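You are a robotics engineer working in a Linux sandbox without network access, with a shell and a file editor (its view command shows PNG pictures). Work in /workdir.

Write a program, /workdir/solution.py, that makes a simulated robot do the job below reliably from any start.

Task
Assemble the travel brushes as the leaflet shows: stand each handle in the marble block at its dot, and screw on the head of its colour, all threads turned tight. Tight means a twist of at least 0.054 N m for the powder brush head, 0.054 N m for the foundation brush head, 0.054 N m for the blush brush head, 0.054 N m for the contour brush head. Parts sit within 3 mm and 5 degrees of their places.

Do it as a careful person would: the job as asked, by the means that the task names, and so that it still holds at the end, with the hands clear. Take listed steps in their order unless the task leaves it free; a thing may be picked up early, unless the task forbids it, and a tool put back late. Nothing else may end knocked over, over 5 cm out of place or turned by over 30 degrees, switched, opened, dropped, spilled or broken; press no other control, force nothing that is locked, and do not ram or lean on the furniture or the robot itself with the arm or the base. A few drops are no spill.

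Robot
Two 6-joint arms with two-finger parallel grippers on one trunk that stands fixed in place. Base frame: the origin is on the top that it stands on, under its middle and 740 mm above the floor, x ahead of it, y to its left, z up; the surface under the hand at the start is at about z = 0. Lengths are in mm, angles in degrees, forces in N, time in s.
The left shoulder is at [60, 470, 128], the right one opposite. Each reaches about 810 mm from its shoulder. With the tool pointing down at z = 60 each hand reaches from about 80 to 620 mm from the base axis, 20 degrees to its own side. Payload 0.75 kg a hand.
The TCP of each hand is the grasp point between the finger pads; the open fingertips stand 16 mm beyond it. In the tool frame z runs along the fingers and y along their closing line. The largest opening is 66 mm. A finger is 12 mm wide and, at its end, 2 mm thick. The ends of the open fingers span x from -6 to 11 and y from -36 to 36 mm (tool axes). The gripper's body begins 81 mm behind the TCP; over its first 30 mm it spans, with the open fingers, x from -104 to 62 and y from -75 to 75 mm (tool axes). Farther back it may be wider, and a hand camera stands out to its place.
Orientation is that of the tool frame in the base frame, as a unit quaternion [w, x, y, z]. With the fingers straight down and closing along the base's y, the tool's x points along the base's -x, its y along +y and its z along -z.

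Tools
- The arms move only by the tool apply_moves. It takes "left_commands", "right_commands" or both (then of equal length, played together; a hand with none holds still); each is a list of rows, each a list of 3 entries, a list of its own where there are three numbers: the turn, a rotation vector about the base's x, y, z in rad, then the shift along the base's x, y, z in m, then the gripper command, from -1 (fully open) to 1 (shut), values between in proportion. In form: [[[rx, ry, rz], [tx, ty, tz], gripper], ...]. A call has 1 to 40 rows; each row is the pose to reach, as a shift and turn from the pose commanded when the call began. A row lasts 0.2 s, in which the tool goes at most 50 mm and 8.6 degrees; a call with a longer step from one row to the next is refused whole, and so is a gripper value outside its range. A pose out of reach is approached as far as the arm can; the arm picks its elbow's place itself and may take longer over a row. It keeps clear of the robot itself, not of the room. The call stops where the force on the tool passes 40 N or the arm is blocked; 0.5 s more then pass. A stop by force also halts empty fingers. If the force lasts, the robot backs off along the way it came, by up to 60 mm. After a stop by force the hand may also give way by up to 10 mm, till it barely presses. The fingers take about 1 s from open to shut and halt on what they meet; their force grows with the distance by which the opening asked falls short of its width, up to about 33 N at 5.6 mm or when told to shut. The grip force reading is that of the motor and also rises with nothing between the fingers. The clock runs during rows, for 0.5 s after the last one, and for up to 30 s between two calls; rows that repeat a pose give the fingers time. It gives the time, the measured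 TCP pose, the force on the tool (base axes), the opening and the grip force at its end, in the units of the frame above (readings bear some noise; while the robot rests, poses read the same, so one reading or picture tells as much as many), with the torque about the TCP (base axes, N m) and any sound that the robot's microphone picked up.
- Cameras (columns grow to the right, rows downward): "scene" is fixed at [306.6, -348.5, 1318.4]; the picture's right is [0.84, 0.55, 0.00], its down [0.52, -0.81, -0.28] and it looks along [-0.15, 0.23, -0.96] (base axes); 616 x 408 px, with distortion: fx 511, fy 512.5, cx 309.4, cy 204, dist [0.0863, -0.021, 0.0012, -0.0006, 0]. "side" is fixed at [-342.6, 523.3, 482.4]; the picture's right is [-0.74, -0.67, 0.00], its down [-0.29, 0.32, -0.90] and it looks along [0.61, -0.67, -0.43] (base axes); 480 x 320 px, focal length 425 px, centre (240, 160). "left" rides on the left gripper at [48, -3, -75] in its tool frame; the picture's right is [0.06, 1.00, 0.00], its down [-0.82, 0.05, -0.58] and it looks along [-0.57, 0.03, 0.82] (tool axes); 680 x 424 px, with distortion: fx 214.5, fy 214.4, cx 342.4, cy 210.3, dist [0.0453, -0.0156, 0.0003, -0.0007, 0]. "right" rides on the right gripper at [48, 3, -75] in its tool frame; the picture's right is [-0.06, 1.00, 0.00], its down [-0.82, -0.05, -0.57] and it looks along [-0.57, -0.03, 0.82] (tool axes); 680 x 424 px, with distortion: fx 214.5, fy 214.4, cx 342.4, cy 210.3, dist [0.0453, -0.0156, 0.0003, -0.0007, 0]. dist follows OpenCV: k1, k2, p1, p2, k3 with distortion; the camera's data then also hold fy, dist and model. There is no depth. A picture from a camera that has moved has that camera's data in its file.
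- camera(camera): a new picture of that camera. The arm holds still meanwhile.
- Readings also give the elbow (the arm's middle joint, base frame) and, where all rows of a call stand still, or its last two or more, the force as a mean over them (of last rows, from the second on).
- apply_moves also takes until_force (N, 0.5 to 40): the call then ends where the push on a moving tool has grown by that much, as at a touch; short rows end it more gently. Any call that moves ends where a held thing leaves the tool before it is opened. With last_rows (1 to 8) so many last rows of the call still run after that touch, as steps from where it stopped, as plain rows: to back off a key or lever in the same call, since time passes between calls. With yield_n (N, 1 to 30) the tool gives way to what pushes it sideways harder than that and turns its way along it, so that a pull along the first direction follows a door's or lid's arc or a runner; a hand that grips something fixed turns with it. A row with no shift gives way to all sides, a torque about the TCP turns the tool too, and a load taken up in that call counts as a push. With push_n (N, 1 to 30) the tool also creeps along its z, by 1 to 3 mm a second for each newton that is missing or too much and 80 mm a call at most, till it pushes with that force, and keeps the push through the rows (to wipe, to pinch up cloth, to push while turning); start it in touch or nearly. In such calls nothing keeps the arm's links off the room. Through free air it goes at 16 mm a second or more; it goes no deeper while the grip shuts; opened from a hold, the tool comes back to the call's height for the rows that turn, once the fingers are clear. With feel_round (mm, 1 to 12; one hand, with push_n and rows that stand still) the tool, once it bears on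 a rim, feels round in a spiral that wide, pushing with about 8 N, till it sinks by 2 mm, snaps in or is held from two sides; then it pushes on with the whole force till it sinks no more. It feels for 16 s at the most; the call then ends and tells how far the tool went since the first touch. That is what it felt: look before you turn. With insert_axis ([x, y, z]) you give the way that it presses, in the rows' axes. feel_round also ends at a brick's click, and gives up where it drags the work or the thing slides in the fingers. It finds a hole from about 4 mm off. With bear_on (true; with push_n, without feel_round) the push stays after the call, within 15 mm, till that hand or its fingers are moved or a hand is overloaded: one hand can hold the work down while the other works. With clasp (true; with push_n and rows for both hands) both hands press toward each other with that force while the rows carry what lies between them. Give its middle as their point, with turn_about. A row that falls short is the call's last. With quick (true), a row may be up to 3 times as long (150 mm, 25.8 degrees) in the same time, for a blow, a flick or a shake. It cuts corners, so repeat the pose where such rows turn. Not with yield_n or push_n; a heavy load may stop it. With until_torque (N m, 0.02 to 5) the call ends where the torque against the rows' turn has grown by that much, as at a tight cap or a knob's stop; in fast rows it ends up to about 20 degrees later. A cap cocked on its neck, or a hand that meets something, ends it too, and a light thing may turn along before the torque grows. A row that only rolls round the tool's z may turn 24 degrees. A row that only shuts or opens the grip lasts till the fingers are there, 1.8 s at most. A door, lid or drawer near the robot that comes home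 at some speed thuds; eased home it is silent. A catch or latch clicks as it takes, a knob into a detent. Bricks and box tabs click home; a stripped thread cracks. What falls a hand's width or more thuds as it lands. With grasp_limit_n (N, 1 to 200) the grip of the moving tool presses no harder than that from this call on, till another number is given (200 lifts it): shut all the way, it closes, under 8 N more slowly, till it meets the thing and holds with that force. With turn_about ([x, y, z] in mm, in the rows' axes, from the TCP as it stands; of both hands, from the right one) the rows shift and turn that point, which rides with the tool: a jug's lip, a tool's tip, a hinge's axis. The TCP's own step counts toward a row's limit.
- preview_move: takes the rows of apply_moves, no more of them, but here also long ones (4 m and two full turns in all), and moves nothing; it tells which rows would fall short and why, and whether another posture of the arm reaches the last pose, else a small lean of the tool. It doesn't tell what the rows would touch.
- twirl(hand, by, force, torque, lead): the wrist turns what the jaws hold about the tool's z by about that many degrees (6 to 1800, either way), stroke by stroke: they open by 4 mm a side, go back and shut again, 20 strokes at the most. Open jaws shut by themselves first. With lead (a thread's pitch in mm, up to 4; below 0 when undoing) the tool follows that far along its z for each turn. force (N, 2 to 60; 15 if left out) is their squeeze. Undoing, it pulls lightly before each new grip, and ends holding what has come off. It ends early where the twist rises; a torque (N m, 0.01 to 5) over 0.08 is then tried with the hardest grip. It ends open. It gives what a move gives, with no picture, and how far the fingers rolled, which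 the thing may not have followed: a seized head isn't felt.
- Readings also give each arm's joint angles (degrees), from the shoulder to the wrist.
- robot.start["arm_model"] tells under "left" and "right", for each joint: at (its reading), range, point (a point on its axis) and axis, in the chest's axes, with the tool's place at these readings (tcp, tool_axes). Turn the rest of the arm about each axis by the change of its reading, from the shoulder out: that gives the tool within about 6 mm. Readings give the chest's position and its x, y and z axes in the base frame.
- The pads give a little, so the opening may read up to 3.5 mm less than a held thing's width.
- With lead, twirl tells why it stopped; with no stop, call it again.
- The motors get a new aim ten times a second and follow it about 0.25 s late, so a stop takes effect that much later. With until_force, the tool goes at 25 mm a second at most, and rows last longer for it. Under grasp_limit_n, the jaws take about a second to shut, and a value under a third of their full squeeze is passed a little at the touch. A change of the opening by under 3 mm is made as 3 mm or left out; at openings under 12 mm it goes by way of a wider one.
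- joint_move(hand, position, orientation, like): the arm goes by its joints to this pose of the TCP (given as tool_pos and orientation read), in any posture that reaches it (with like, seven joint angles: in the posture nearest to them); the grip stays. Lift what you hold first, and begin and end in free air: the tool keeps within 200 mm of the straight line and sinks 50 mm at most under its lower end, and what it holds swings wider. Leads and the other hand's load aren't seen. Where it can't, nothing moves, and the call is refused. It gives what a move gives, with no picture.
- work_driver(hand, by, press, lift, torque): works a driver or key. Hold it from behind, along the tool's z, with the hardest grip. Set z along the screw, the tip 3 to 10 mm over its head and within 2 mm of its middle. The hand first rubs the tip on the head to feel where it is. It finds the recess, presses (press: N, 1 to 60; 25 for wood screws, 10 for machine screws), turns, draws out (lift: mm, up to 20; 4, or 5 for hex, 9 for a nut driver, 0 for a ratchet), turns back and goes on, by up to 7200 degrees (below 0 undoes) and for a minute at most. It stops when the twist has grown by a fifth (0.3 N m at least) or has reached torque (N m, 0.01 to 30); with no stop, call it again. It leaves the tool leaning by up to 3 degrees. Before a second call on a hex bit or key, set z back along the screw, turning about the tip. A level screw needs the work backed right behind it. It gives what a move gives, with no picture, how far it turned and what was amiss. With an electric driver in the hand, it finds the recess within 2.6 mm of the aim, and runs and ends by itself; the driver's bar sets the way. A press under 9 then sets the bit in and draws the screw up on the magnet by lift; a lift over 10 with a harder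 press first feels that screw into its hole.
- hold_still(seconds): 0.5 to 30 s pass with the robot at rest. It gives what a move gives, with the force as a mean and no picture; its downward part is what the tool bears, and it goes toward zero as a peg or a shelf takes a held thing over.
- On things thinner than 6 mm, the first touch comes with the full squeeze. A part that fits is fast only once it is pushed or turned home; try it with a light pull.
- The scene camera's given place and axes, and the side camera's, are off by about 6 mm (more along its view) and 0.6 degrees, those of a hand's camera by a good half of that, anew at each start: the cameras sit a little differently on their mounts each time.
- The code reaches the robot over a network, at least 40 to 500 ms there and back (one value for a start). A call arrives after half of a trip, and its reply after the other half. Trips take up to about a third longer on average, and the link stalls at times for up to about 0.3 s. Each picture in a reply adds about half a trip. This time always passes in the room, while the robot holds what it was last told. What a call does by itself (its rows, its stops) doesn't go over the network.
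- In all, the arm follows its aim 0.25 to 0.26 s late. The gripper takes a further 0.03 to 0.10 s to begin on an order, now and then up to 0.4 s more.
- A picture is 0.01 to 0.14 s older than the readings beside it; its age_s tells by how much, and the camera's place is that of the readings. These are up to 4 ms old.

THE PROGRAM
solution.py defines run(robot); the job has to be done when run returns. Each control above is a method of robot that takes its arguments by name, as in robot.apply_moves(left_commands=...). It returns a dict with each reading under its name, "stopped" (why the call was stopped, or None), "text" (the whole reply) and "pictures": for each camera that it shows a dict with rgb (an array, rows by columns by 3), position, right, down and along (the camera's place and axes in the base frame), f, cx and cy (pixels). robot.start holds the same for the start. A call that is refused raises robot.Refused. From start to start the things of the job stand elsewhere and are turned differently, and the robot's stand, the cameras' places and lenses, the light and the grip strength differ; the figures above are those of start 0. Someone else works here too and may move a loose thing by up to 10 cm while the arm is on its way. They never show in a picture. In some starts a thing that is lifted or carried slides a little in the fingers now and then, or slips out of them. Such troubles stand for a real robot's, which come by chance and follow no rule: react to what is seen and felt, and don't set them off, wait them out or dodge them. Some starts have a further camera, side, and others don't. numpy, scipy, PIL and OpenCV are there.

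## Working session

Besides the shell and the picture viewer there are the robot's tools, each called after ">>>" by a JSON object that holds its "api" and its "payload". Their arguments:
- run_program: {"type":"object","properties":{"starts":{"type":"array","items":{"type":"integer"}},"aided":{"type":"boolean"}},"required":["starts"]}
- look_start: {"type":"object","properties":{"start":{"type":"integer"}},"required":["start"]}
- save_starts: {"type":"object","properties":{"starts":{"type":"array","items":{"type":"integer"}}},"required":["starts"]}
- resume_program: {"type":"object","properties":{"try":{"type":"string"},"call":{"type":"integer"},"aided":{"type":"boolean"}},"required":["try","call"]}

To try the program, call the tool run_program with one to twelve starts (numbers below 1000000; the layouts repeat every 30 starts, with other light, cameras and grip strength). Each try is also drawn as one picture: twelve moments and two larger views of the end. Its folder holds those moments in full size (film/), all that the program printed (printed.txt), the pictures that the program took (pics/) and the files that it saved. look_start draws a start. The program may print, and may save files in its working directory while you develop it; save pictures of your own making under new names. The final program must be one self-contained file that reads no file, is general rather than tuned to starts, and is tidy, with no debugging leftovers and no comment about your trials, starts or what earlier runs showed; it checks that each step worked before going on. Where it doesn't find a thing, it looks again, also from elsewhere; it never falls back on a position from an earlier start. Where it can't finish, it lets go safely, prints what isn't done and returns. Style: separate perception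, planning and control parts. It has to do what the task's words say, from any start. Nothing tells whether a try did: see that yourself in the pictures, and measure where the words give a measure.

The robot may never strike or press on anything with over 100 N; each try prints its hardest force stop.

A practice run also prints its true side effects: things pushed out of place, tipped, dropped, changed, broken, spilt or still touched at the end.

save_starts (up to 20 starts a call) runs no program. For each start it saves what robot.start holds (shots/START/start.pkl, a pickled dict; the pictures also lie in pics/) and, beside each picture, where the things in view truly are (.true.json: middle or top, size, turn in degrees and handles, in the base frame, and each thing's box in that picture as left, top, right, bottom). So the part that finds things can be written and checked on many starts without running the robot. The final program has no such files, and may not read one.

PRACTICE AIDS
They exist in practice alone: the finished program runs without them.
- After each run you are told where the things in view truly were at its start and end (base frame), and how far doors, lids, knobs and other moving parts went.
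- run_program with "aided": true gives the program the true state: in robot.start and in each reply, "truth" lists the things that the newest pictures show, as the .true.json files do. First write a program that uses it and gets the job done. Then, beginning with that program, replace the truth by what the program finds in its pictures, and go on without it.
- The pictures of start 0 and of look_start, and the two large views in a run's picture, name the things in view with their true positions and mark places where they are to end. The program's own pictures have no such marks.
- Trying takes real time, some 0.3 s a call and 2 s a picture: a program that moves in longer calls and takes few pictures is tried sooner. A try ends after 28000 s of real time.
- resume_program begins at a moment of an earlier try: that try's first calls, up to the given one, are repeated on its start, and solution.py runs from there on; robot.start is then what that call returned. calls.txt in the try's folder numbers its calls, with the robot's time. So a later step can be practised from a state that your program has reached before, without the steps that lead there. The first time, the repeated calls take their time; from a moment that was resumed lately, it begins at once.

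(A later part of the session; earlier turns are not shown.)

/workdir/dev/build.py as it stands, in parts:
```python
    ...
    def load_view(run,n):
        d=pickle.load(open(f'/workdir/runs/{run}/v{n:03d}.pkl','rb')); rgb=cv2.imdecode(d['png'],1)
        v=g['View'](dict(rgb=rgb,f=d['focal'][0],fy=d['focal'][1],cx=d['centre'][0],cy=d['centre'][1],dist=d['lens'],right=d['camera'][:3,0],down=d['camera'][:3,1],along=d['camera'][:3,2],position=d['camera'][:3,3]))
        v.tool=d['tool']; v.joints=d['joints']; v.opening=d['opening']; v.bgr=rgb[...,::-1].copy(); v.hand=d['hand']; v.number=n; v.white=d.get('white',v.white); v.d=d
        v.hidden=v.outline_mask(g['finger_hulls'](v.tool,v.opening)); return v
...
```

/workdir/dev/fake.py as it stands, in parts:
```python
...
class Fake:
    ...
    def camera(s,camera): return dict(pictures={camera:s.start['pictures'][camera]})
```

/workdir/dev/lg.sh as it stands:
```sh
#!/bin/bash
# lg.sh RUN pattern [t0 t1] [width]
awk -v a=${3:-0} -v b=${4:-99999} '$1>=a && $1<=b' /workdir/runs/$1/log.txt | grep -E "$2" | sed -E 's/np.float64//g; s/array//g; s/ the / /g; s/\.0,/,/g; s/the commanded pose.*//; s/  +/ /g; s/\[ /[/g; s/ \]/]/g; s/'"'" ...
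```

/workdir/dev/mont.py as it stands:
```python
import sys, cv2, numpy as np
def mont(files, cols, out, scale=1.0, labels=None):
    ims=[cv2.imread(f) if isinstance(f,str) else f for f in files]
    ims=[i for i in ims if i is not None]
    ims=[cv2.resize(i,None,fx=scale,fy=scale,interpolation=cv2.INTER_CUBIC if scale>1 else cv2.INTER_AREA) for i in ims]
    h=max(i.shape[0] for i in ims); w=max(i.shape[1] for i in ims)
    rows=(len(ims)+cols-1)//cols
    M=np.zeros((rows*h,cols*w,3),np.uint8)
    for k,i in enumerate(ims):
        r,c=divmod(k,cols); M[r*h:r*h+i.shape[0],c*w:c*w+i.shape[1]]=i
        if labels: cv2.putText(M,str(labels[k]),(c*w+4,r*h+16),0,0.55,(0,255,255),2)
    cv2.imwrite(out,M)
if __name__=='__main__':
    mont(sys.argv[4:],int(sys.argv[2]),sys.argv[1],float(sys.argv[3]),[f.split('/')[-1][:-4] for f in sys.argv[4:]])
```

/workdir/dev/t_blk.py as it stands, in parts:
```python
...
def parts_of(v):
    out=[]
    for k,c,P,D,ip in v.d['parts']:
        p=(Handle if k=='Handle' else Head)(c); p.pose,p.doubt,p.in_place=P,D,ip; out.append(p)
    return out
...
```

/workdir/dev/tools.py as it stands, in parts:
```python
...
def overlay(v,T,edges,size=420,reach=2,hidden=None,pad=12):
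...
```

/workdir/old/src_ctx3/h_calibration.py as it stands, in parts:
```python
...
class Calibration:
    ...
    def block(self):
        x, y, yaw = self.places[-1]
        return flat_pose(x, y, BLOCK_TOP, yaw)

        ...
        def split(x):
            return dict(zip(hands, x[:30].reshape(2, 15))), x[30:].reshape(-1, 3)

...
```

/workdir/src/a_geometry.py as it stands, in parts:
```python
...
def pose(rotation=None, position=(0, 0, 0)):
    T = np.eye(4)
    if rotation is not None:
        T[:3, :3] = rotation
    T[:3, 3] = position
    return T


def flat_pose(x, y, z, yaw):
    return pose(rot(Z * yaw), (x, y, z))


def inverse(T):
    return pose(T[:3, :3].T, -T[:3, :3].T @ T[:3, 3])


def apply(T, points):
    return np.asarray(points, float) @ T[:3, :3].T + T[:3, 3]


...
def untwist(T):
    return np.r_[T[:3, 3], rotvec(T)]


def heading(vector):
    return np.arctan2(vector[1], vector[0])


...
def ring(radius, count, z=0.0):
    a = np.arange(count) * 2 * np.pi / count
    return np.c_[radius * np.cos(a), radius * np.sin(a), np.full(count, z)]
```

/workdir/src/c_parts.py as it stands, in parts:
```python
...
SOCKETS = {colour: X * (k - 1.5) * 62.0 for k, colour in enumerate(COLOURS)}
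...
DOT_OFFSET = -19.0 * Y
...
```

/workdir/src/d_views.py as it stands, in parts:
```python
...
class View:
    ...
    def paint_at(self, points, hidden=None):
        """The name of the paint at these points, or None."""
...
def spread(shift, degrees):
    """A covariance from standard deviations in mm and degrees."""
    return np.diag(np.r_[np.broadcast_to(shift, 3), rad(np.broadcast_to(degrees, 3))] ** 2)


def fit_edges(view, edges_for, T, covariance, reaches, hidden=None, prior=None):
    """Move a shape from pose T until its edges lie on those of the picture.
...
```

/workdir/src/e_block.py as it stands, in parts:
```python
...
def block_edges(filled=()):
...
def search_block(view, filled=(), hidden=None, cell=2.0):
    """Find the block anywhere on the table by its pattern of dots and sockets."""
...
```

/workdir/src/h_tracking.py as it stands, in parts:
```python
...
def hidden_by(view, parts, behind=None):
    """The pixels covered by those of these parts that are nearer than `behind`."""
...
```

```bash
cd /workdir && cat src/l_places.py src/k_grips.py; cat dev/tools.py dev/t_blk.py
```

```text
# ======================================================================================
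# Planning: putting parts in their places
# ======================================================================================

WORKING_OPENING = 30.0


class SocketPlan:
    """Tool poses for standing a handle in its socket, with the hand at one yaw."""

    TILT = rad(12)
    EXTREMES = ((35, -2, TILT), (0, 2, TILT), (-SOCKET_DEPTH, 0, 0))
    TURNS = ((90, 0), (-90, 5), (0, 10), (180, 10))

    def __init__(self, table, handle, yaw, way):
        self.table, self.handle, self.yaw, self.way = table, handle, yaw, way

    def tool(self, hold, height, aside=0.0, tilt=0.0):
        """The tool's pose that has the butt this high over the block's top.

        With a tilt, one corner of the butt is lowest. `aside` shifts the butt toward that corner, and most
        along the pads, where its place is least sure.
        """
        mouth = self.table.block @ pose(None, SOCKETS[self.handle.colour])
        ahead = np.round(mouth[:3, :3].T @ rot(Z * self.yaw) @ X)
        across = self.way * np.cross(Z, ahead)
        place = mouth @ pose(rot(np.cross(Z, ahead + across) * tilt), (1.6 * ahead + across) * aside + Z * height)
        tools = [place @ pose(rot(Z * k * np.pi / 2)) @ inverse(hold) for k in range(4)]
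        return min(tools, key=lambda tool: abs(wrap(heading(-tool[:3, 0]) - self.yaw)))

    def offset(self, point):
        """Where a point is from the socket's mouth."""
        return apply(inverse(self.table.block), point) - SOCKETS[self.handle.colour]


class StudPlan:
    """Tool poses for setting a head on its handle's stud, with the hand at one yaw."""

    TILT = rad(12)
    EXTREMES = ((22, 0, 0), (5, 2, TILT), (-4, -5, TILT))
    TURNS = ((90, 0), (-90, 5))

    def __init__(self, table, head, yaw, way):
        self.table, self.handle, self.yaw = table, table.handles[head.colour], yaw
        self.across = way * rot(Z * yaw) @ Y

    @property
    def tip(self):
        return apply(self.handle.pose, Z * HANDLE_LENGTH)

    def tool(self, hold, height, aside=0.0, tilt=0.0):
        """The tool's pose that has the head's foot this high over the stud's tip.

        With a tilt, the foot is lowest by one finger; `aside` shifts it toward that finger.
        """
        R = downward(self.yaw)
        R = rot(np.cross(Z, self.across) * tilt) @ turn_onto(R @ hold[:3, 2], self.table.block[:3, 2]) @ R
        return pose(R, self.tip + Z * height + self.across * aside - R @ hold[:3, 3])

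    def offset(self, point):
        """Where a point is from the stud's tip: ahead, across and up."""
        return np.array([rot(Z * self.yaw) @ X, self.across, Z]) @ (point - self.tip)


def plan_placing(arm, part, hold=None):
    """This arm's best plan for putting the part in its place, and the least bend of its elbow in it."""
    if hold is None:
        hold = inverse(top_grip(part, pose(), 0.0, part.top_grip))
    kind = SocketPlan if isinstance(part, Handle) else StudPlan
    best, best_merit = (None, 0.0), -np.inf
    for turn, dislike in kind.TURNS:
        for way in (1, -1):
            plan = kind(arm.table, part, heading(arm.table.block[:3, 0]) + rad(turn), way)
            bend, gap, roll = arm.planner.assess([plan.tool(hold, *stop) for stop in kind.EXTREMES],
                                                 2 * part.radius, [part, plan.handle])
            merit = np.degrees(min(bend, rad(58)) + bend / 20) + min(gap, 8) - dislike
            if bend > 0 and gap > -2 and roll < rad(165) and merit > best_merit:
                best, best_merit = (plan, bend), merit
    return best


def choose_placers(arms, part):
    """The arms that are fit to put the part in its place."""
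    bends = [plan_placing(arm, part)[1] for arm in arms]
    note("bends", part, np.degrees(bends))  #DEV
    placers = [arm for arm, bend in zip(arms, bends) if bend > 0 and bend >= min(EASY_BEND, max(bends) - rad(6))]
    if not placers:
        raise Trouble(f"no arm reaches the place of {part}")
    return placers


def turning_grip(table, head, yaw):
    """The tool's pose for turning a head that is on its stud."""
    return top_grip(head, table.place_of(head), yaw, head.top_grip + 1.0)


def plan_stroke(arm, head):
    """The last joint's readings at the start and the end of the longest clear clockwise stroke."""
    way = -np.sign(arm.kinematics.chain(arm.joints)[1][5, 2])
    rolls = way * rad(np.arange(-160, 161, 10))
    shape, ignore = hand_points(WORKING_OPENING), [head, arm.table.handles[head.colour]]
    clear = [arm.planner.clearance(np.r_[arm.joints[:5], roll], shape, ignore)[0] > -1 for roll in rolls]
    spans = [(last - first, first, last) for first in range(len(rolls)) for last in range(first + 8, len(rolls))
             if all(clear[first:last + 1])]
    if not spans:
        raise Trouble(f"there is no room to turn {head}")
    _, first, last = max(spans)
    return rolls[first], rolls[last]
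# ======================================================================================
# Planning: grips
# ======================================================================================

SIDE_GRIP_POINT = np.array([3.0, 0.0, 10.5])
EASY_BEND = rad(43)         # an elbow that is straighter than this steers poorly


def side_grip(part, lean):
    """The tool's pose for taking a lying part near its foot, with the camera toward its top."""
    R = downward(heading(-part.pose[:3, 2]), lean)
    return pose(R, apply(part.pose, Z * part.side_grip) - R @ SIDE_GRIP_POINT)


def top_grip(part, T, yaw, height):
    """The tool's pose for taking an upright part from above, as near to this yaw as its faces allow."""
    if part.square:
        yaw += wrap(heading(T[:3, 0]) - yaw, np.pi / 2)
    return pose(turn_onto(Z, T[:3, 2]) @ downward(yaw, part.top_lean), apply(T, Z * height))


def backed(tool, back, aside=0.0):
    """A tool pose drawn back along its fingers, and shifted toward its camera's side."""
    return tool @ pose(None, (aside, 0.0, -back))


def is_from_above(hold):
    return hold[2, 2] < -0.72


def offering(hand, hold):
    """The pose in which a hand offers a part upright to the other, and joint readings near it."""
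    side = SIDE[hand]
    level = np.c_[Z, -side * X, -side * Y]
    R = turn_onto(level @ hold[:3, 2], Z) @ level
    return pose(R, np.array([240.0, -side * 90.0, 200.0]) - R @ hold[:3, 3]), rad([63, 18, 107, 138, 43, 33])


def plan_side_grip(arm, part):
    """How far this arm leans its tool to take a lying part, or None."""
    for lean in rad([0, 7, 14, 20]):
        bend, gap, _ = arm.planner.assess([backed(side_grip(part, lean), 55)], 38, [part], roll_slack=rad(6))
        if bend > 0.7 * EASY_BEND and gap > 15:
            return lean
    return None


def plan_top_grip(arm, part, T):
    """The yaw at which this arm best takes a part that stands in pose T, or None."""
    best, best_merit = None, -np.inf
    for yaw in rad(np.arange(0, 360, 90 if part.square else 30)):
        grip = top_grip(part, T, yaw, part.top_grip)
        stations = [backed(grip, 62, 50), backed(grip, 45), backed(grip, 15)]
        bend, gap, roll = arm.planner.assess(stations, 46, [part])
        merit = min(gap, 14) + 30 * min(bend, rad(55)) - 2 * roll
        if bend > 0.7 * EASY_BEND and gap > 1 and roll < rad(160) and merit > best_merit:
            best, best_merit = yaw, merit
    return best


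def resting_grip(part, hold, spot, yaw):
    """The tool's pose that has the held part standing or lying at this spot."""
    upright = is_from_above(hold)
    R = downward(yaw, part.top_lean if upright else 0.0)
    axis = R @ hold[:3, 2]
    R = turn_onto(axis, Z if upright else unit(axis * [1, 1, 0])) @ R
    point = apply(hold, Z * (0.0 if upright else part.length / 2))
    return pose(R, spot + Z * (0.0 if upright else part.radius) - R @ point)


def plan_put_down(arm, spots, radii, taker=None):
    """A bare spot and a yaw for putting down what the arm holds, within the taker's reach if there is one."""
    part, hold = arm.held, arm.hold
    needed = 30.0 if is_from_above(hold) else part.length / 2 + 20
    reach = np.max([np.linalg.norm(spots - one.kinematics.shoulder, axis=1) for one in (arm, taker or arm)], axis=0)
    costs = np.where(radii >= needed, np.maximum(reach, 505) - np.minimum(radii, needed + 55), np.inf)
    outward = heading(-arm.kinematics.shoulder + X * 200)
    while costs.min() < np.inf:
        spot = spots[costs.argmin()]
        costs[np.linalg.norm(spots - spot, axis=1) < 25] = np.inf
        for yaw in outward + rad([0, 45, -45, 90, -90]) if arm.table.distance(spot[None] + Z * 50) > 35 else ():
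            grip = resting_grip(part, hold, spot, yaw)
            bend, gap, _ = arm.planner.assess([shifted(grip, Z * 20), backed(grip, 60)], 44)
            if bend > EASY_BEND and gap > 12 and (taker is None or plan_top_grip(taker, part, grip @ hold) is not None):
                return spot, yaw
    raise Trouble(f"there is no free spot for {part}")
import sys; sys.path.insert(0,'/workdir/dev')
import build,cv2,numpy as np,json,pickle,glob
from mont import mont
g=build.load(); globals().update(g)
def truth(s): return {t['name']:t for f in glob.glob(f'/workdir/shots/{s%30}/pics/*.true.json') for t in json.load(open(f))['things']}
HEADN=dict(pink='powder',teal='foundation',black='blush',purple='contour')
def overlay(v,T,edges,size=420,reach=2,hidden=None,pad=12):
    px=v.project(apply(T,edges.points)); f,n,ins,fd=locate_edges(v,T,edges,reach,hidden)
    ok=v.shows(px,None) | True
    lo=np.maximum(px.min(0)-pad,0); hi=np.minimum(px.max(0)+pad,[680,424]); c=(lo+hi)/2; s=size/max(hi-lo)
    M=np.array([[s,0,size/2-s*c[0]],[0,s,size/2-s*c[1]]])
    im=cv2.warpAffine(v.bgr,M,(size,size),flags=cv2.INTER_CUBIC)
    P=lambda p:tuple(np.round((M@np.r_[p,1])*4).astype(int))
    for p,q,a,b in zip(px,f,ins,fd):
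        if a: cv2.circle(im,P(p),5,(0,255,0) if b and np.linalg.norm(p-q)<.7 else (0,0,255),-1,cv2.LINE_AA,2)
        if b and np.linalg.norm(p-q)>=.7: cv2.line(im,P(p),P(q),(0,255,255),1,cv2.LINE_AA,2)
    return im
def eye_of(v,T): return apply(inverse(T),v.camera[:3,3])
def lying(c,yaw):
    h=rot(Z*rad(yaw))@X; return pose(np.c_[Z,np.cross(h,Z),h],np.array(c)-h*42.5)
def part_of(v,kind,colour):
    for k,c,P,D,ip in v.d['parts']:
        if k==kind and c==colour:
            p=(Handle if k=='Handle' else Head)(c); p.pose,p.doubt,p.in_place=P,D,ip; return p
def crop(v,box,s=4):
    return cv2.resize(v.bgr[box[1]:box[3],box[0]:box[2]],None,fx=s,fy=s,interpolation=cv2.INTER_CUBIC)
import re
def followed(run):
    """(view number, kind, colour) of each follow in a run's log"""
    out=[];n=None
    for l in open(f'/workdir/runs/{run}/log.txt'):
        m=re.search(r'view (\d+)',l); n=int(m[1]) if m else n
        m=re.search(r'follow the (\w+) (\w+)',l)
        if m and (n,m[2].capitalize(),m[1]) not in out: out.append((n,m[2].capitalize(),m[1]))
    return out
def show_fits(items,cols=6,size=280):
    """the pose as it stood at the next view, drawn on each view"""
    ims=[];lab=[]
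    for run,n in items:
        v=load_view(run,n); k,c=[f[1:] for f in followed(run) if f[0]==n][-1]
        try: w=load_view(run,n+1)
        except FileNotFoundError: w=v
        p=part_of(w,k,c)
        if c in v.d['held'] and k.lower() in v.d['held']: p.pose=v.tool@inverse(w.tool)@p.pose if w.hand==v.hand else part_of(v,k,c).pose
        ims.append(overlay(v,p.pose,part_edges(p)(eye_of(v,p.pose)),size)); lab.append(n)
    mont(ims,cols,'/workdir/view/m.png',1,lab)
def moves(run):
    out=[]
    with open(f'/workdir/runs/{run}/moves.pkl','rb') as f:
        while True:
            try: out.append(pickle.load(f))
            except EOFError: return out
def plot(series,size=(500,330),title=''):
    """series: (xs, ys, colour, joined)"""
    im=np.full((size[1],size[0],3),255,np.uint8); A=np.vstack([np.c_[s[0],s[1]] for s in series]); lo,hi=A.min(0),A.max(0); lo,hi=lo-.06*(hi-lo)-1e-6,hi+.06*(hi-lo)+1e-6
    P=lambda x,y:(int((x-lo[0])/(hi[0]-lo[0])*size[0]),int((hi[1]-y)/(hi[1]-lo[1])*size[1]))
    for ax in(0,1):
        r=(hi[ax]-lo[ax])/6; st=10**np.floor(np.log10(r)); st*=min((1,2,5,10),key=lambda k:abs(k*st-r))
        for t in np.arange(np.ceil(lo[ax]/st),hi[ax]/st)*st:
            a,b=(P(t,lo[1]),P(t,hi[1])) if ax==0 else (P(lo[0],t),P(hi[0],t)); cv2.line(im,a,b,(220,220,220)); cv2.putText(im,f'{t:.3g}',(a[0]+2,a[1]-3),0,.38,(0,0,0))
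    for xs,ys,c,j in series:
        pts=[P(x,y) for x,y in zip(xs,ys)]
        for p in pts: cv2.circle(im,p,2,c,-1)
        if j: cv2.polylines(im,[np.array(pts)],False,c)
    cv2.putText(im,title,(50,16),0,.5,(0,0,0)); return im
from tools import *
def parts_of(v):
    out=[]
    for k,c,P,D,ip in v.d['parts']:
        p=(Handle if k=='Handle' else Head)(c); p.pose,p.doubt,p.in_place=P,D,ip; out.append(p)
    return out
if __name__=='__main__':
    ims=[];lab=[]
    for run,n in [('023_start20',67),('023_start20',98),('023_start20',116),('023_start21',71),('023_start3',46),('023_start21',52)]:
        v=load_view(run,n); parts=parts_of(v); block=v.d['block']; slack=7.0
        filled=[p.colour for p in parts if p.in_place]; hidden=hidden_by(v,parts)
        level=flat_pose(*block[:3,3],heading(block[:3,0]))
        reach=v.focal[0]*slack/np.linalg.norm(block[:3,3]-v.camera[:3,3])
        reaches=[r for r in (24,16,10,6) if r<2.5*reach]+[4,3,2,2]
        edges=block_edges(filled); fit=fit_edges(v,lambda e:edges,level,spread(slack,[1,1,2]),reaches,hidden)
        dot=np.vstack([ring(1.5,4),ring(3.5,8)])+DOT_OFFSET
        print(run,n,fit.in_sight,fit.matched,untwist(inverse(block)@fit.pose)*[1,1,1,57,57,57],{c:v.paint_at(apply(fit.pose,s+dot),hidden) for c,s in SOCKETS.items()})
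        im=v.bgr.copy(); im[(hidden>0)]=im[hidden>0]//2+60
        v.bgr=im
        ims.append(overlay(v,fit.pose,edges,420,2,hidden)); lab.append(n)
    mont(ims,3,'/workdir/view/m.png',1,lab)
```

```bash
cd /workdir && for s in 28 13 17 7 3 20; do echo "== $s"; grep -B3 -E "block None" runs/025_start$s/log.txt | grep -E "view|block None" | awk '/view/{v=$0} /block None/{print v " | " $0}' | sed -E 's/  +/ /g' | cut -c1-130; done; bash dev/lg.sh 025_start3 'TROUBLE|CHECKPOINT|ENTERED|DELIB|pick up|put down' 400 | head -50
```

```text
== 28
690 view 98 left [182.53 109.66 156.42] 30.0 | 690 block None [None, None, None, None]
698 view 99 left [260.59 187.98 184.31] 30.0 | 698 block None [None, None, None, None]
698 view 99 left [260.59 187.98 184.31] 30.0 | 756 block None [None, None, None, None]
698 view 99 left [260.59 187.98 184.31] 30.0 | 776 block None [None, None, None, None]
698 view 99 left [260.59 187.98 184.31] 30.0 | 830 block None [None, None, None, None]
698 view 99 left [260.59 187.98 184.31] 30.0 | 850 block None [None, None, None, None]
698 view 99 left [260.59 187.98 184.31] 30.0 | 920 block None [None, None, None, None]
1273 view 168 left [257.84 188.97 183.1 ] 30.0 | 1273 block None [None, None, None, None]
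== 13
 | 120 block None [None, None, None, None]
 | 191 block None [None, None, None, None]
 | 206 block None [None, None, None, None]
417 view 68 right [241.83 25.42 126.27] 29.8 | 417 block None [None, None, None, None]
1071 view 128 left [243.21 38.47 155.46] 30.2 | 1071 block None [None, None, None, None]
1087 view 131 right [259.53 -56.45 179.69] 42.9 | 1087 block None [None, None, None, None]
1108 view 133 right [210.53 -29.82 180.03] 42.9 | 1108 block None [None, None, None, None]
1197 view 147 right [274.03 -57.31 253.26] 42.9 | 1197 find block None
1200 view 148 right [275.28 33.84 255.06] 42.9 | 1200 find block None
1203 view 149 right [ 275.82 -144.3 254.2 ] 42.9 | 1203 find block None
== 17
773 view 98 left [338.55 116.95 115.66] 18.6 | 773 block None [None, None, None, None]
878 view 102 left [343.08 119.58 150.58] 30.2 | 878 block None [None, None, None, None]
883 view 103 left [211.23 99.5 185.94] 30.2 | 883 block None [None, None, None, None]
900 view 105 left [255.81 130.07 185.34] 30.2 | 900 block None [None, None, None, None]
1248 view 141 left [303.97 70.96 154.23] 30.0 | 1248 block None [None, None, None, None]
1253 view 142 left [212.05 101.38 183.35] 30.0 | 1253 block None [None, None, None, None]
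1278 view 145 left [211.93 100.95 183.7 ] 30.0 | 1278 block None [None, None, None, None]
1296 view 147 left [258.97 131.17 183.45] 30.0 | 1296 block None [None, None, None, None]
== 7
655 view 81 right [320.58 -23.46 165.24] 30.1 | 655 block None [None, None, None, None]
659 view 82 right [ 238.35 -122.07 182.41] 30.1 | 659 block None [None, None, None, None]
804 view 94 right [139.06 -41.24 154.73] 30.4 | 804 block None [None, None, None, None]
809 view 95 right [ 240.78 -119.91 180.89] 30.4 | 809 block None [None, None, None, None]
829 view 97 right [ 186.93 -110.36 180.99] 30.4 | 829 block None [None, None, None, None]
1126 view 127 right [ 238.28 -122.82 182.32] 30.1 | 1126 block None [None, None, None, None]
1146 view 129 right [ 185.51 -110.69 182.43] 30.1 | 1146 block None [None, None, None, None]
== 3
650 view 92 left [235.85 138.21 158. ] 29.8 | 650 block None [None, None, None, None]
1717 view 209 left [175.49 136.94 154.95] 30.0 | 1717 block None [None, None, None, None]
1735 view 211 right [209.92 46.09 182.13] 42.5 | 1735 block None [None, None, None, None]
1753 view 213 left [157.37 60.76 183.08] 30.0 | 1753 block None [None, None, None, None]
1756 view 214 left [208.45 78.19 201.27] 30.0 | 1756 block None [None, None, None, None]
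1808 view 220 right [206.61 49.25 257.15] 42.5 | 1808 find block None
1811 view 221 right [206.17 -40.35 256.02] 42.5 | 1811 find block None
1839 view 223 right [207.24 47.05 257.96] 42.5 | 1839 find block None
1842 view 224 right [206.74 -40.69 260.46] 42.5 | 1842 find block None
1871 view 226 right [208.4 47.76 260.06] 42.5 | 1871 find block None
1874 view 227 right [207.46 -41.23 259.94] 42.5 | 1874 find block None
1874 view 227 right [207.46 -41.23 259.94] 42.5 | 2022 block None [None, None, None, None]
== 20
680 view 85 right [116.84 -54.75 161.56] 30.0 | 680 block None [None, None, None, None]
836 view 95 right [297.77 -8.04 149.85] 29.8 | 836 block None [None, None, None, None]
982 view 107 left [181.65 57.3 182.2 ] 40.0 | 982 block None [None, None, None, None]
999 view 109 left [238.71 56.23 181.4 ] 40.0 | 999 block None [None, None, None, None]
435 put down black handle [140. -10. 0.] 73.42
446 pick up left black handle 270.0
486 CHECKPOINT handle_black call 275
494 pick up right teal head 60.0
516 put down teal head [140. -10. 0.] 73.42
526 pick up left teal head 270.0
554 DELIBERATE MISS
562 ENTERED? mine False true False 93.0
579 ENTERED? mine True true True 90.0
658 CHECKPOINT head_teal call 376
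658 pick up right pink head 30.0
680 put down pink head [140. -10. 0.] 73.42
692 pick up left pink head 270.0
730 ENTERED? mine False true False 92.0
744 ENTERED? mine True true True 90.0
856 CHECKPOINT head_pink call 495
856 pick up right purple head 60.0
878 put down purple head [140. -10. 0.] 73.42
890 pick up left purple head 270.0
928 ENTERED? mine True true True 90.0
928 DELIBERATE DENIAL
934 TROUBLE purple handle is not where it was [fit, set_head, see_part]
959 TROUBLE purple head has left fingers [fit, set_head, see_held]
1045 pick up left purple head 0.0
1050 TROUBLE purple head is not where it was [fit, fetch, pick_up, take_lying, recognise, see_part]
1136 pick up left purple head 0.0
1147 TROUBLE purple head is not where it was [fit, fetch, pick_up, take_lying, recognise]
1232 pick up left purple head 0.0
1243 TROUBLE purple head is not where it was [fit, fetch, pick_up, take_lying, recognise]
1255 CHECKPOINT head_purple call 659
1260 pick up right black head 60.0
1277 put down black head [140. -10. 0.] 73.42
1288 pick up left black head 270.0
1298 TROUBLE black head is not where it was [fit, fetch, pick_up, take_standing, recognise]
1513 TROUBLE black head is not to be found [fit, fetch, pick_up, find]
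1580 pick up left black head 270.0
1614 ENTERED? mine True true True 89.0
1726 CHECKPOINT head_black call 859
1756 TROUBLE teal handle stands too high [confirm]
1756 TROUBLE no arm reaches place of teal handle [fit, choose_placers]
1767 TROUBLE no arm reaches place of teal handle [fit, choose_placers]
1775 TROUBLE no arm reaches place of teal handle [fit, choose_placers]
1783 TROUBLE no arm reaches place of teal handle [fit, choose_placers]
1792 TROUBLE no arm reaches place of teal handle [fit, choose_placers]
1800 TROUBLE pink handle stands too high [confirm]
1800 TROUBLE no arm reaches place of pink handle [fit, choose_placers]
1825 TROUBLE no arm reaches place of pink handle [fit, choose_placers]
1857 TROUBLE no arm reaches place of pink handle [fit, choose_placers]
1890 TROUBLE no arm reaches place of pink handle [fit, choose_placers]
1904 TROUBLE no arm reaches place of pink handle [fit, choose_placers]
```

```bash
cd /workdir && bash dev/lg.sh 025_start28 'view|block|TROUBLE|placing' 745 780; cat > dev/t_blk3.py <<'E'
from t_blk import *
def blk(run,n,size=440):
    v=load_view(run,n); parts=parts_of(v); block=v.d['block']; slack=7.0
    filled=[p.colour for p in parts if p.in_place]; hidden=hidden_by(v,parts)
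    level=flat_pose(*block[:3,3],heading(block[:3,0]))
    reach=v.focal[0]*slack/np.linalg.norm(block[:3,3]-v.camera[:3,3])
    wide,narrow=[r for r in (24,16,10,6) if r<2.5*reach]+[4,3,2,2],[5,3,2,2]
    starts=[(level,wide)]+[(level@pose(None,Y*slack*s),narrow) for s in (0,.5,-.5)]
    edges=block_edges(filled)
    fits=[fit_edges(v,lambda e:edges,s,spread(slack,[1,1,2]),r,hidden) for s,r in starts]
    fit=max(fits,key=lambda f:f.matched)
    dot=np.vstack([ring(1.5,4),ring(3.5,8)])+DOT_OFFSET
    print(run,n,[(f.in_sight,f.matched) for f in fits],(untwist(inverse(block)@fit.pose)*[1,1,1,57,57,57]).round(1),[v.paint_at(apply(fit.pose,s+dot),hidden) for c,s in SOCKETS.items()],'search',search_block(v,filled,hidden) is not None)
    im=v.bgr.copy(); im[(hidden>0)]=im[hidden>0]//2+60
    v.bgr=im
    return overlay(v,fit.pose,edges,size,2,hidden)
if __name__=='__main__':
    items=[a.split(':') for a in sys.argv[1:]]
    mont([blk(r,int(n)) for r,n in items],3,'/workdir/view/m.png',1,[r[4:]+':'+n for r,n in items])
E
```

```text
746 view 107 left [128.41 -18.44 62.56] 47.9
748 view 108 left [128.38 -17.52 21.31] 47.9
753 view 109 left [129.18 -16.93 75.73] 18.5
753 placing left pink head -90.0
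756 view 110 left [121.67 102.74 136.47] 18.5
756 block None [None, None, None, None]
756 TROUBLE block is not where it was [fit, set_head, begin_placing, see_block]
767 view 111 right [213.86 20.86 257.69] 42.9
767 find block (107, 0.8916666666666667, ([211.79, 111.17, 35.84]))
772 placing left pink head -90.0
776 view 112 left [121.42 105.09 139.13] 18.5
776 block None [None, None, None, None]
776 TROUBLE block is not where it was [fit, set_head, begin_placing, see_block]
```

```bash
cd /workdir/dev && python3 t_blk3.py 025_start28:110 025_start28:99 025_start17:98 025_start17:103 025_start7:82 025_start7:81
```

```text
025_start28 110 [(56, 24), (56, 26), (52, 33), (54, 45)] [-1.  -1.2  0.5  0.3  0.2  0. ] [None, None, None, None] search False
025_start28 99 [(59, 52), (59, 52), (56, 27), (59, 52)] [-0.9 -2.6 -1.  -0.1  0.7 -0.7] [None, None, None, None] search False
025_start17 98 [(49, 28), (54, 43), (51, 29), (54, 43)] [-0.3 -1.  -0.1  0.2  0.2 -0.1] [None, 'teal', None, None] search False
025_start17 103 [(52, 42), (49, 40), (50, 41), (49, 42)] [ 0.5 -0.6 -2.7  0.3  0.2 -0.2] [None, None, None, None] search False
025_start7 82 [(50, 44), (50, 44), (50, 44), (50, 44)] [ 0.1 -0.9 -1.   1.3  0.4 -0.5] [None, None, None, None] search False
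025_start7 81 [(37, 27), (37, 27), (37, 27), (35, 19)] [-2.7 -0.6 -0.2  1.  -0.8  0. ] ['pink', None, None, None] search False
```

View /workdir/view/m.png

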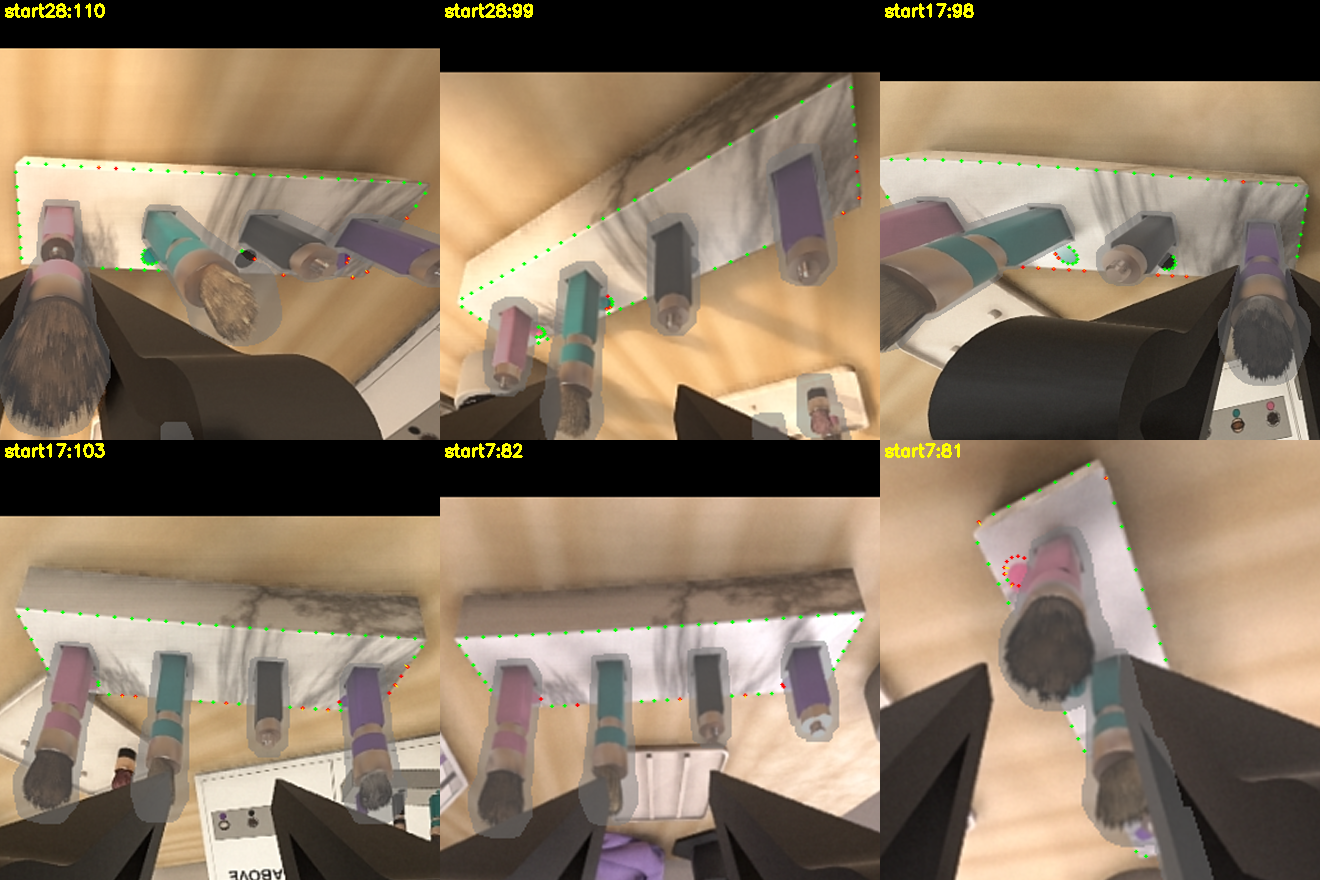

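```bash
cd /workdir && sed -n 60,220p src/d_views.py; cat src/f_parts.py
```

```text
        """The name of the paint at these points, or None."""
        pixels = self.project(points)
        shown = self.shows(pixels, hidden)
        if shown.mean() < 0.7:
            return None
        red, blue, shade = np.median(sample(self.tones, pixels)[shown], axis=0)
        if red < -0.08:
            return "teal"
        if blue > 0.09 and blue - 0.6 * red > -0.02:
            return "purple"
        if red > 0.26 and blue > -0.1:
            return "pink"
        return "black" if shade < -0.7 and blue > -0.25 else None

    def project(self, points):
        local = apply(inverse(self.camera), points)
        depth = np.maximum(local[..., 2], 1.0)
        x, y = local[..., 0] / depth, local[..., 1] / depth
        r2 = np.minimum(x * x + y * y, 4.0)
        k1, k2, p1, p2, k3 = self.lens
        gain = 1 + r2 * (k1 + r2 * (k2 + r2 * k3))
        u = x * gain + 2 * p1 * x * y + p2 * (r2 + 2 * x * x)
        v = y * gain + 2 * p2 * x * y + p1 * (r2 + 2 * y * y)
        return np.clip(np.stack([u, v], -1) * self.focal + self.centre, -5000, 5000)

    def on_level(self, pixels, z):
        """Where the rays through these pixels meet the level z."""
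        matrix = np.array([[self.focal[0], 0, self.centre[0]], [0, self.focal[1], self.centre[1]], [0, 0, 1]])
        flat = cv2.undistortPoints(np.asarray(pixels, float).reshape(-1, 1, 2), matrix, self.lens)[:, 0]
        rays = np.c_[flat, np.ones(len(flat))] @ self.camera[:3, :3].T
        return self.camera[:3, 3] + rays * ((z - self.camera[2, 3]) / np.minimum(rays[:, 2], -1e-3))[:, None]

    def outline_mask(self, hulls, margin=3):
        """The pixels that these convex bodies cover."""
        mask = np.zeros_like(self.hidden)
        for points in hulls:
            points = points[apply(inverse(self.camera), points)[:, 2] > 3]
            if len(points) >= 3:
                cv2.fillConvexPoly(mask, cv2.convexHull(np.round(self.project(points)).astype(np.int32)), 1)
        return cv2.dilate(mask, np.ones((2 * margin + 1, 2 * margin + 1), np.uint8))

    def shows(self, pixels, hidden=None):
        hidden = self.hidden if hidden is None else hidden | self.hidden
        height, width = hidden.shape
        u, v = np.moveaxis(np.round(pixels).astype(int), -1, 0)
        inside = (u > 2) & (u < width - 3) & (v > 2) & (v < height - 3)
        return inside & (hidden[np.clip(v, 0, height - 1), np.clip(u, 0, width - 1)] == 0)

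    def plan_view(self, xs, ys, z):
        """The picture laid out on a level grid, and where it is valid."""
        points = np.stack([*np.meshgrid(xs, ys), np.full((len(ys), len(xs)), float(z))], -1)
        pixels = self.project(points)
        valid = self.shows(pixels) & (apply(inverse(self.camera), points)[..., 2] > 10)
        return sample(cv2.GaussianBlur(self.light, (0, 0), 0.6), pixels), valid


class Edges:
    """Points on a shape's edges. Along `outward` the light in `channel` rises; with no channel, it changes."""

    def __init__(self):
        self.points, self.along, self.outward, self.channel = (np.zeros((0, 3)) for _ in range(4))

    def add(self, points, along, outward, channel):
        points = np.atleast_2d(points)
        for name, value in (("points", points), ("along", along), ("outward", outward), ("channel", channel)):
            setattr(self, name, np.vstack([getattr(self, name), np.broadcast_to(value, points.shape)]))

    def line(self, a, b, count, outward, channel, inset=0.12):
        t = np.linspace(inset, 1 - inset, count)[:, None]
        self.add(a * (1 - t) + b * t, unit(b - a), outward, channel)

    def only(self, chosen):
        edges = Edges()
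        edges.add(self.points[chosen], self.along[chosen], self.outward[chosen], self.channel[chosen])
        return edges


def locate_edges(view, T, edges, reach, hidden=None):
    """Search across each expected edge. Gives the pixels, the normals, and which are in sight and found."""
    pixels = view.project(apply(T, edges.points))
    along = unit(view.project(apply(T, edges.points + 0.2 * edges.along)) - pixels)
    normals = np.c_[-along[:, 1], along[:, 0]]
    outward = view.project(apply(T, edges.points + 0.2 * edges.outward)) - pixels
    normals *= np.where((outward * normals).sum(1) < 0, -1, 1)[:, None]
    steps = np.arange(-reach - 2.5, reach + 2.6, 0.5)
    across = pixels[:, None] + normals[:, None] * steps[None, :, None]
    profile = sum(sample(view.light, across + along[:, None] * k) for k in (-1, 0, 1)) / 3
    profile = cv2.GaussianBlur(profile, (0, 1), 1.2, sigmaY=1e-3)
    gradient = np.gradient(profile, axis=1) * 2
    signed = edges.channel.any(1)[:, None]
    slope = np.where(signed, np.einsum("nsc,nc->ns", gradient, edges.channel), np.abs(gradient).mean(-1))
    contrast = slope / (np.einsum("nsc,nc->ns", profile, np.where(signed, np.abs(edges.channel), GREY)) + 0.02)
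    peak = np.zeros(slope.shape, bool)
    peak[:, 4:-4] = (slope[:, 4:-4] >= slope[:, 3:-5]) & (slope[:, 4:-4] >= slope[:, 5:-3])
    merit = np.where(peak, np.minimum(contrast, 0.5) * np.exp(-0.5 * (steps / reach) ** 2), -1)
    rows, best = np.arange(len(pixels)), np.clip(merit.argmax(1), 1, len(steps) - 2)
    a, b, c = (slope[rows, best + k] for k in (-1, 0, 1))
    offset = steps[best] + 0.5 * np.clip(0.5 * (a - c) / np.minimum(a - 2 * b + c, -1e-9), -1, 1)
    found_at = pixels + normals * offset[:, None]
    in_sight = view.shows(pixels, hidden) & (apply(inverse(view.camera) @ T, edges.points)[:, 2] > 10)
    found = in_sight & peak[rows, best] & (contrast[rows, best] > 0.035) & view.shows(found_at, hidden)
    return found_at, normals, in_sight, found


class Fit:
    """A shape's fitted pose. The covariance is that of a twist in the shape's own frame."""

    def __init__(self, T, covariance, in_sight, matched):
        self.pose, self.covariance = T, covariance
        self.in_sight, self.matched = in_sight, matched
        self.share = matched / max(in_sight, 1)


def spread(shift, degrees):
    """A covariance from standard deviations in mm and degrees."""
    return np.diag(np.r_[np.broadcast_to(shift, 3), rad(np.broadcast_to(degrees, 3))] ** 2)


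def fit_edges(view, edges_for, T, covariance, reaches, hidden=None, prior=None):
    """Move a shape from pose T until its edges lie on those of the picture.

    `edges_for` gives the shape's edges for an eye in the shape's frame. The covariance tells how far
    the shape may be from the prior pose, which is T unless given.
    """
    prior = T if prior is None else prior
    information = np.linalg.inv(covariance)
    nudges = [twist(step) for step in np.diag([0.1, 0.1, 0.1, 0.001, 0.001, 0.001])]
    for reach in reaches:
        edges = edges_for(apply(inverse(T), view.camera[:3, 3]))
        target, normals, in_sight, found = locate_edges(view, T, edges, reach, hidden)

        def misses(candidate):
            return ((view.project(apply(candidate, edges.points)) - target) * normals).sum(1)

        for scale in (reach / 2, reach / 4, max(reach / 6, 0.3)):
            miss = misses(T)
            J = np.array([misses(T @ nudge) - miss for nudge in nudges]).T / [0.1, 0.1, 0.1, 0.001, 0.001, 0.001]
            weights = found / (1 + (miss / scale) ** 2) / max(scale, 0.6) ** 2
            normal_matrix = J.T @ (J * weights[:, None]) + information
            pull = J.T @ (weights * miss) + information @ untwist(inverse(prior) @ T)
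            T = T @ twist(-np.linalg.solve(normal_matrix, pull))
    matched = found & (np.abs(misses(T)) < 0.7)
    return Fit(T, np.linalg.inv(normal_matrix), int(in_sight.sum()), int(matched.sum()))


def finger_hulls(tool, opening):
    return [apply(tool, finger_points(hull, opening, side)) for hull in FINGER_HULLS for side in (-1, 1)]


def fit_fingers(view, tool, opening):
    """The tool's pose as its camera sees it, from the outline of the fingers."""
    edges = Edges()
    for side in (-1, 1):
        a, b, c, d = finger_points(FINGER_OUTLINE, opening, side)
        edges.line(a, b, 16, X, GREY, 0.07)
        edges.line(b, c, 6, -side * Y, GREY, 0.25)
        edges.line(c, d, 16, -side * Y, GREY, 0.07)
    doubt = spread(3.0, 0.4)
    fits = [fit_edges(view, lambda eye: edges, tool, doubt, reaches)
            for reaches in ((24, 12, 6, 3, 2), (10, 5, 3, 2))]
    return max(fits, key=lambda fit: fit.matched)
# ======================================================================================
# Perception: handles and heads
# ======================================================================================

ANY_CHANGE = np.zeros(3)
PAINT_EDGE = {"pink": np.array([-0.55, 1, 0]), "teal": np.array([1, -0.55, 0]), "black": GREY,
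              "purple": np.array([0, 1, -0.55])}


class Outline:
    """The outline of a convex body from an eye, as evenly spaced points."""

    def __init__(self, body, eye, spacing):
        self.eye = eye
        self.frame = turn_onto(unit(body.mean(0) - eye), Z)
        self.distance = np.linalg.norm(body.mean(0) - eye)
        corners = body[cv2.convexHull(self.flatten(body), returnPoints=False).ravel()]
        self.polygon = self.flatten(corners)
        sides = np.roll(corners, -1, 0) - corners
        lengths = np.linalg.norm(np.roll(self.polygon, -1, 0) - self.polygon, axis=1)
        starts = np.cumsum(lengths) - lengths
        marks = np.arange(spacing / 2, lengths.sum(), spacing)
        side = np.searchsorted(starts, marks) - 1
        self.points = corners[side] + sides[side] * ((marks - starts[side]) / lengths[side])[:, None]
        self.along = unit(sides[side])
        self.outward = unit(np.cross(self.along, self.points - eye))

    def flatten(self, points):
        local = (points - self.eye) @ self.frame.T
        return (self.distance * local[:, :2] / np.maximum(local[:, 2:], 1.0)).astype(np.float32)

    def depth_inside(self, points):
        """How many mm within the outline these points appear."""
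        flat, sides = self.flatten(points), unit(np.roll(self.polygon, -1, 0) - self.polygon)
        offsets = flat[:, None] - self.polygon
        return (sides[:, 0] * offsets[..., 1] - sides[:, 1] * offsets[..., 0]).min(1)

    def add_to(self, edges, chosen, channel, sign=1):
        edges.add(self.points[chosen], self.along[chosen], sign * self.outward[chosen], channel)


def stack_edges(edges, lower, upper, joint, lower_channel, upper_channel, rest=()):
    """The outline of one body on another, and the border between them at the height `joint`."""
    def clear(outline, others):
        return np.all([other.depth_inside(outline.points) < -0.3 for other in others] or [True], axis=0)

    lower.add_to(edges, clear(lower, [upper, *rest]), lower_channel)
    upper.add_to(edges, clear(upper, [lower, *rest]), upper_channel)
    front, back, sign = (upper, lower, -1) if upper.eye[2] > joint else (lower, upper, 1)
    border = (back.depth_inside(front.points) > 0.3) & (np.abs(front.points[:, 2] - joint) < 0.5)
    front.add_to(edges, border & clear(front, rest), ANY_CHANGE, sign)


def add_near_rim(edges, eye, radius, height):
    """The near rim of a round top face, if the eye looks down on it."""
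    if unit(eye - Z * height)[2] > 0.4:
        rim = ring(1.0, int(4 * radius))
        rim = rim[rim @ unit(eye * [1, 1, 0]) > 0.45]
        edges.add(rim * radius + Z * height, np.cross(Z, rim), rim, ANY_CHANGE)


def handle_edges(handle, eye):
    body, collar, stud = Outline(BODY, eye, 2.0), Outline(COLLAR, eye, 1.5), Outline(STUD, eye, 1.5)
    edges = Edges()
    stack_edges(edges, body, collar, HANDLE_BODY, PAINT_EDGE[handle.colour], ANY_CHANGE, [stud])
    stud.add_to(edges, stud.points[:, 2] > COLLAR_TOP + 0.5, ANY_CHANGE)
    add_near_rim(edges, eye, COLLAR_RADIUS, COLLAR_TOP)
    mirroring = np.abs(unit(edges.points - eye)[:, 2]) > 0.8
    edges.channel[mirroring] = ANY_CHANGE
    return edges.only(edges.points[:, 2] >= handle.paint[0])


def head_edges(head, eye):
    band, ferrule, bristles = Outline(BAND, eye, 1.5), Outline(FERRULE, eye, 1.5), Outline(head.bodies[2], eye, 9.0)
    edges = Edges()
    stack_edges(edges, band, ferrule, BAND_TOP, PAINT_EDGE[head.colour], ANY_CHANGE, [bristles])
    add_near_rim(edges, eye, FERRULE_RADIUS, FERRULE_TOP)
    return edges


def part_edges(part):
    return lambda eye: (handle_edges if isinstance(part, Handle) else head_edges)(part, eye)


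def resemblance(view, part, feet, axes, hidden=None):
    """For each of many poses, from 0 to 1, how much the colours there are those of the part."""
    toward = view.camera[:3, 3] - (feet + axes * part.paint[1] / 2)
    toward = unit(toward - axes * (toward * axes).sum(1)[:, None])
    across = np.cross(axes, toward)
    r = part.radius

    def mean(kind, spots, unseen):
        s, u, w = np.array(spots, float).T[:, None, :, None]
        pixels = view.project(feet[:, None] + s * axes[:, None] + u * toward[:, None] + w * across[:, None])
        return np.where(view.shows(pixels, hidden), sample(view.likeness[kind], pixels), unseen).mean(1)

    def surface(span, count, inset):
        return [(s, r * 0.95, w) for s in np.linspace(span[0] + inset, span[1] - inset, count)
                for w in (-r / 2.5, 0, r / 2.5)]

    count = 8 if isinstance(part, Handle) else 2
    flanks = [(s, r / 2, w) for s in np.linspace(part.paint[0] + 3, part.paint[1] - 3, count) for w in (-r - 7, r + 7)]
    beyond = [(-9, r, w) for w in (-4, 0, 4)]
    paint = mean(part.colour, surface(part.paint, count, 3.5), 0.3)
    metal = np.minimum(1.5 * mean("copper", surface(part.metal, 2, 3.0), 0.2), 1)
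    alone = (1 - mean(part.colour, flanks, 0.2)) * (1 if part.in_place else 1 - mean(part.colour, beyond, 0.2))
    if isinstance(part, Handle):
        return paint * alone * (0.3 + 0.7 * metal) * (1 - mean(part.colour, surface((72, 84), 2, 2.0), 0.2))
    bristles = mean("dark", [(s, 4, w) for s in (34, 39) for w in (-3, 3)], 0.4)
    return paint * alone * (0.15 + 0.85 * metal) * (0.3 + 0.7 * bristles)


def paint_seen(view, part, T, hidden=None):
    """The name of the paint on a part in this pose, or None."""
    toward = unit(apply(inverse(T), view.camera[:3, 3]) * [1, 1, 0])
    points = [Z * height + (0.9 * toward + aside * np.cross(Z, toward)) * part.radius
              for height in np.linspace(part.paint[0] + 3, part.paint[1] - 3, 8) for aside in np.linspace(-0.6, 0.6, 7)]
    return view.paint_at(apply(T, points), hidden)


def part_pose(foot, axis):
    """Upright, or lying with x upward."""
    return pose(np.eye(3) if axis[2] > 0.7 else np.c_[Z, np.cross(axis, Z), axis], foot)


def resting_doubt(part, T, shift):
    """How far a part that rests on something may be from this pose."""
    if T[2, 2] > 0.7:
        return spread([shift, shift, 3.0], [0.5, 0.5, 25.0 if part.square else 0.01])
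    return spread([4.0, shift, shift], [6.0, 1.5 if part.square else 5.0, 0.5 if part.square else 0.01])


class Sighting:
    """A part's pose fitted to a picture, and how well the picture agrees with it."""

    def __init__(self, view, part, guess, covariance, reaches, hidden=None, prior=None):
        fit = fit_edges(view, part_edges(part), guess, covariance, reaches, hidden, prior)
        self.pose, self.covariance = fit.pose, fit.covariance
        self.colours = resemblance(view, part, fit.pose[None, :3, 3], fit.pose[None, :3, 2], hidden)[0]
        self.edges = fit.matched / max(fit.in_sight, 25)
        self.merit = self.colours * self.edges


def search_resting(view, part, standing, allowed, hidden):
    """The best sighting of a part that stands, or else lies, at an allowed place in the picture; or None."""
    likely = (view.likeness[part.colour] > 0.5) & (view.hidden == 0) & (hidden == 0)
    inner = cv2.distanceTransform(likely.astype(np.uint8), cv2.DIST_L2, 3)
    ridge = (inner > 0) & (inner < 30) & (inner >= 0.85 * cv2.dilate(inner, np.ones((5, 5))))
    pixels = np.argwhere(ridge)[:, ::-1]
    if len(pixels) == 0:
        return None
    middle = part.paint[1] / 2
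    feet, axes = [], []
    for height in part.standing_heights if standing else part.lying_heights:
        spots = view.on_level(pixels, height + (middle if standing else part.radius * 0.8))
        rays = spots - view.camera[:3, 3]
        near = (np.linalg.norm(rays, axis=1) < 420) & (unit(rays)[:, 2] < -0.45)
        spots = spots[near & allowed(spots * [1, 1, 0] + Z * height)]
        spots = spots[np.unique(np.round(spots / (1.5 if standing else 3.0)), axis=0, return_index=True)[1]]
        spots = spots[::len(spots) // 1200 + 1]
        toward = unit((view.camera[:3, 3] - spots) * [1, 1, 0])
        for axis in [Z] if standing else ring(1.0, 72):
            offset = toward * part.radius if standing else Z * part.radius * 0.8
            feet.append(spots - offset - axis * middle)
            axes.append(np.tile(axis, (len(spots), 1)))
    feet, axes = np.vstack(feet), np.vstack(axes)
    if len(feet) == 0:
        return None
    scores = resemblance(view, part, feet, axes, hidden)
    sightings = []
    for _ in range(10):
        best = scores.argmax()
        if scores[best] < 0.25:
            break
        guess = part_pose(feet[best], axes[best])
        for turn in rad([0, 30, -30]) if standing and part.square else [0.0]:
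            start = guess @ pose(rot(Z * turn))
            sightings.append(Sighting(view, part, start, resting_doubt(part, guess, 4.0), (6, 4, 3, 2, 2), hidden))
        if sightings[-1].merit > 0.75:
            break
        scores[(np.linalg.norm((feet - feet[best])[:, :2], axis=1) < 8) & (axes @ axes[best] > np.cos(rad(8)))] = 0
    sightings = [sighting for sighting in sightings if sighting.edges > 0.58 and sighting.colours > 0.3
                 and paint_seen(view, part, sighting.pose, hidden) == part.colour]
    return max(sightings, key=lambda sighting: sighting.merit * sighting.edges, default=None)


def search_part(view, part, allowed, hidden):
    """The best sighting of a part anywhere in the picture, or None. The way that it is packed counts as likelier."""
    usual, other = (search_resting(view, part, standing, allowed, hidden)
                    for standing in (part.packed_standing, not part.packed_standing))
    if other is None or other.merit < 0.4:
        return usual
    return usual if usual is not None and usual.edges + 0.05 > other.edges else other
```

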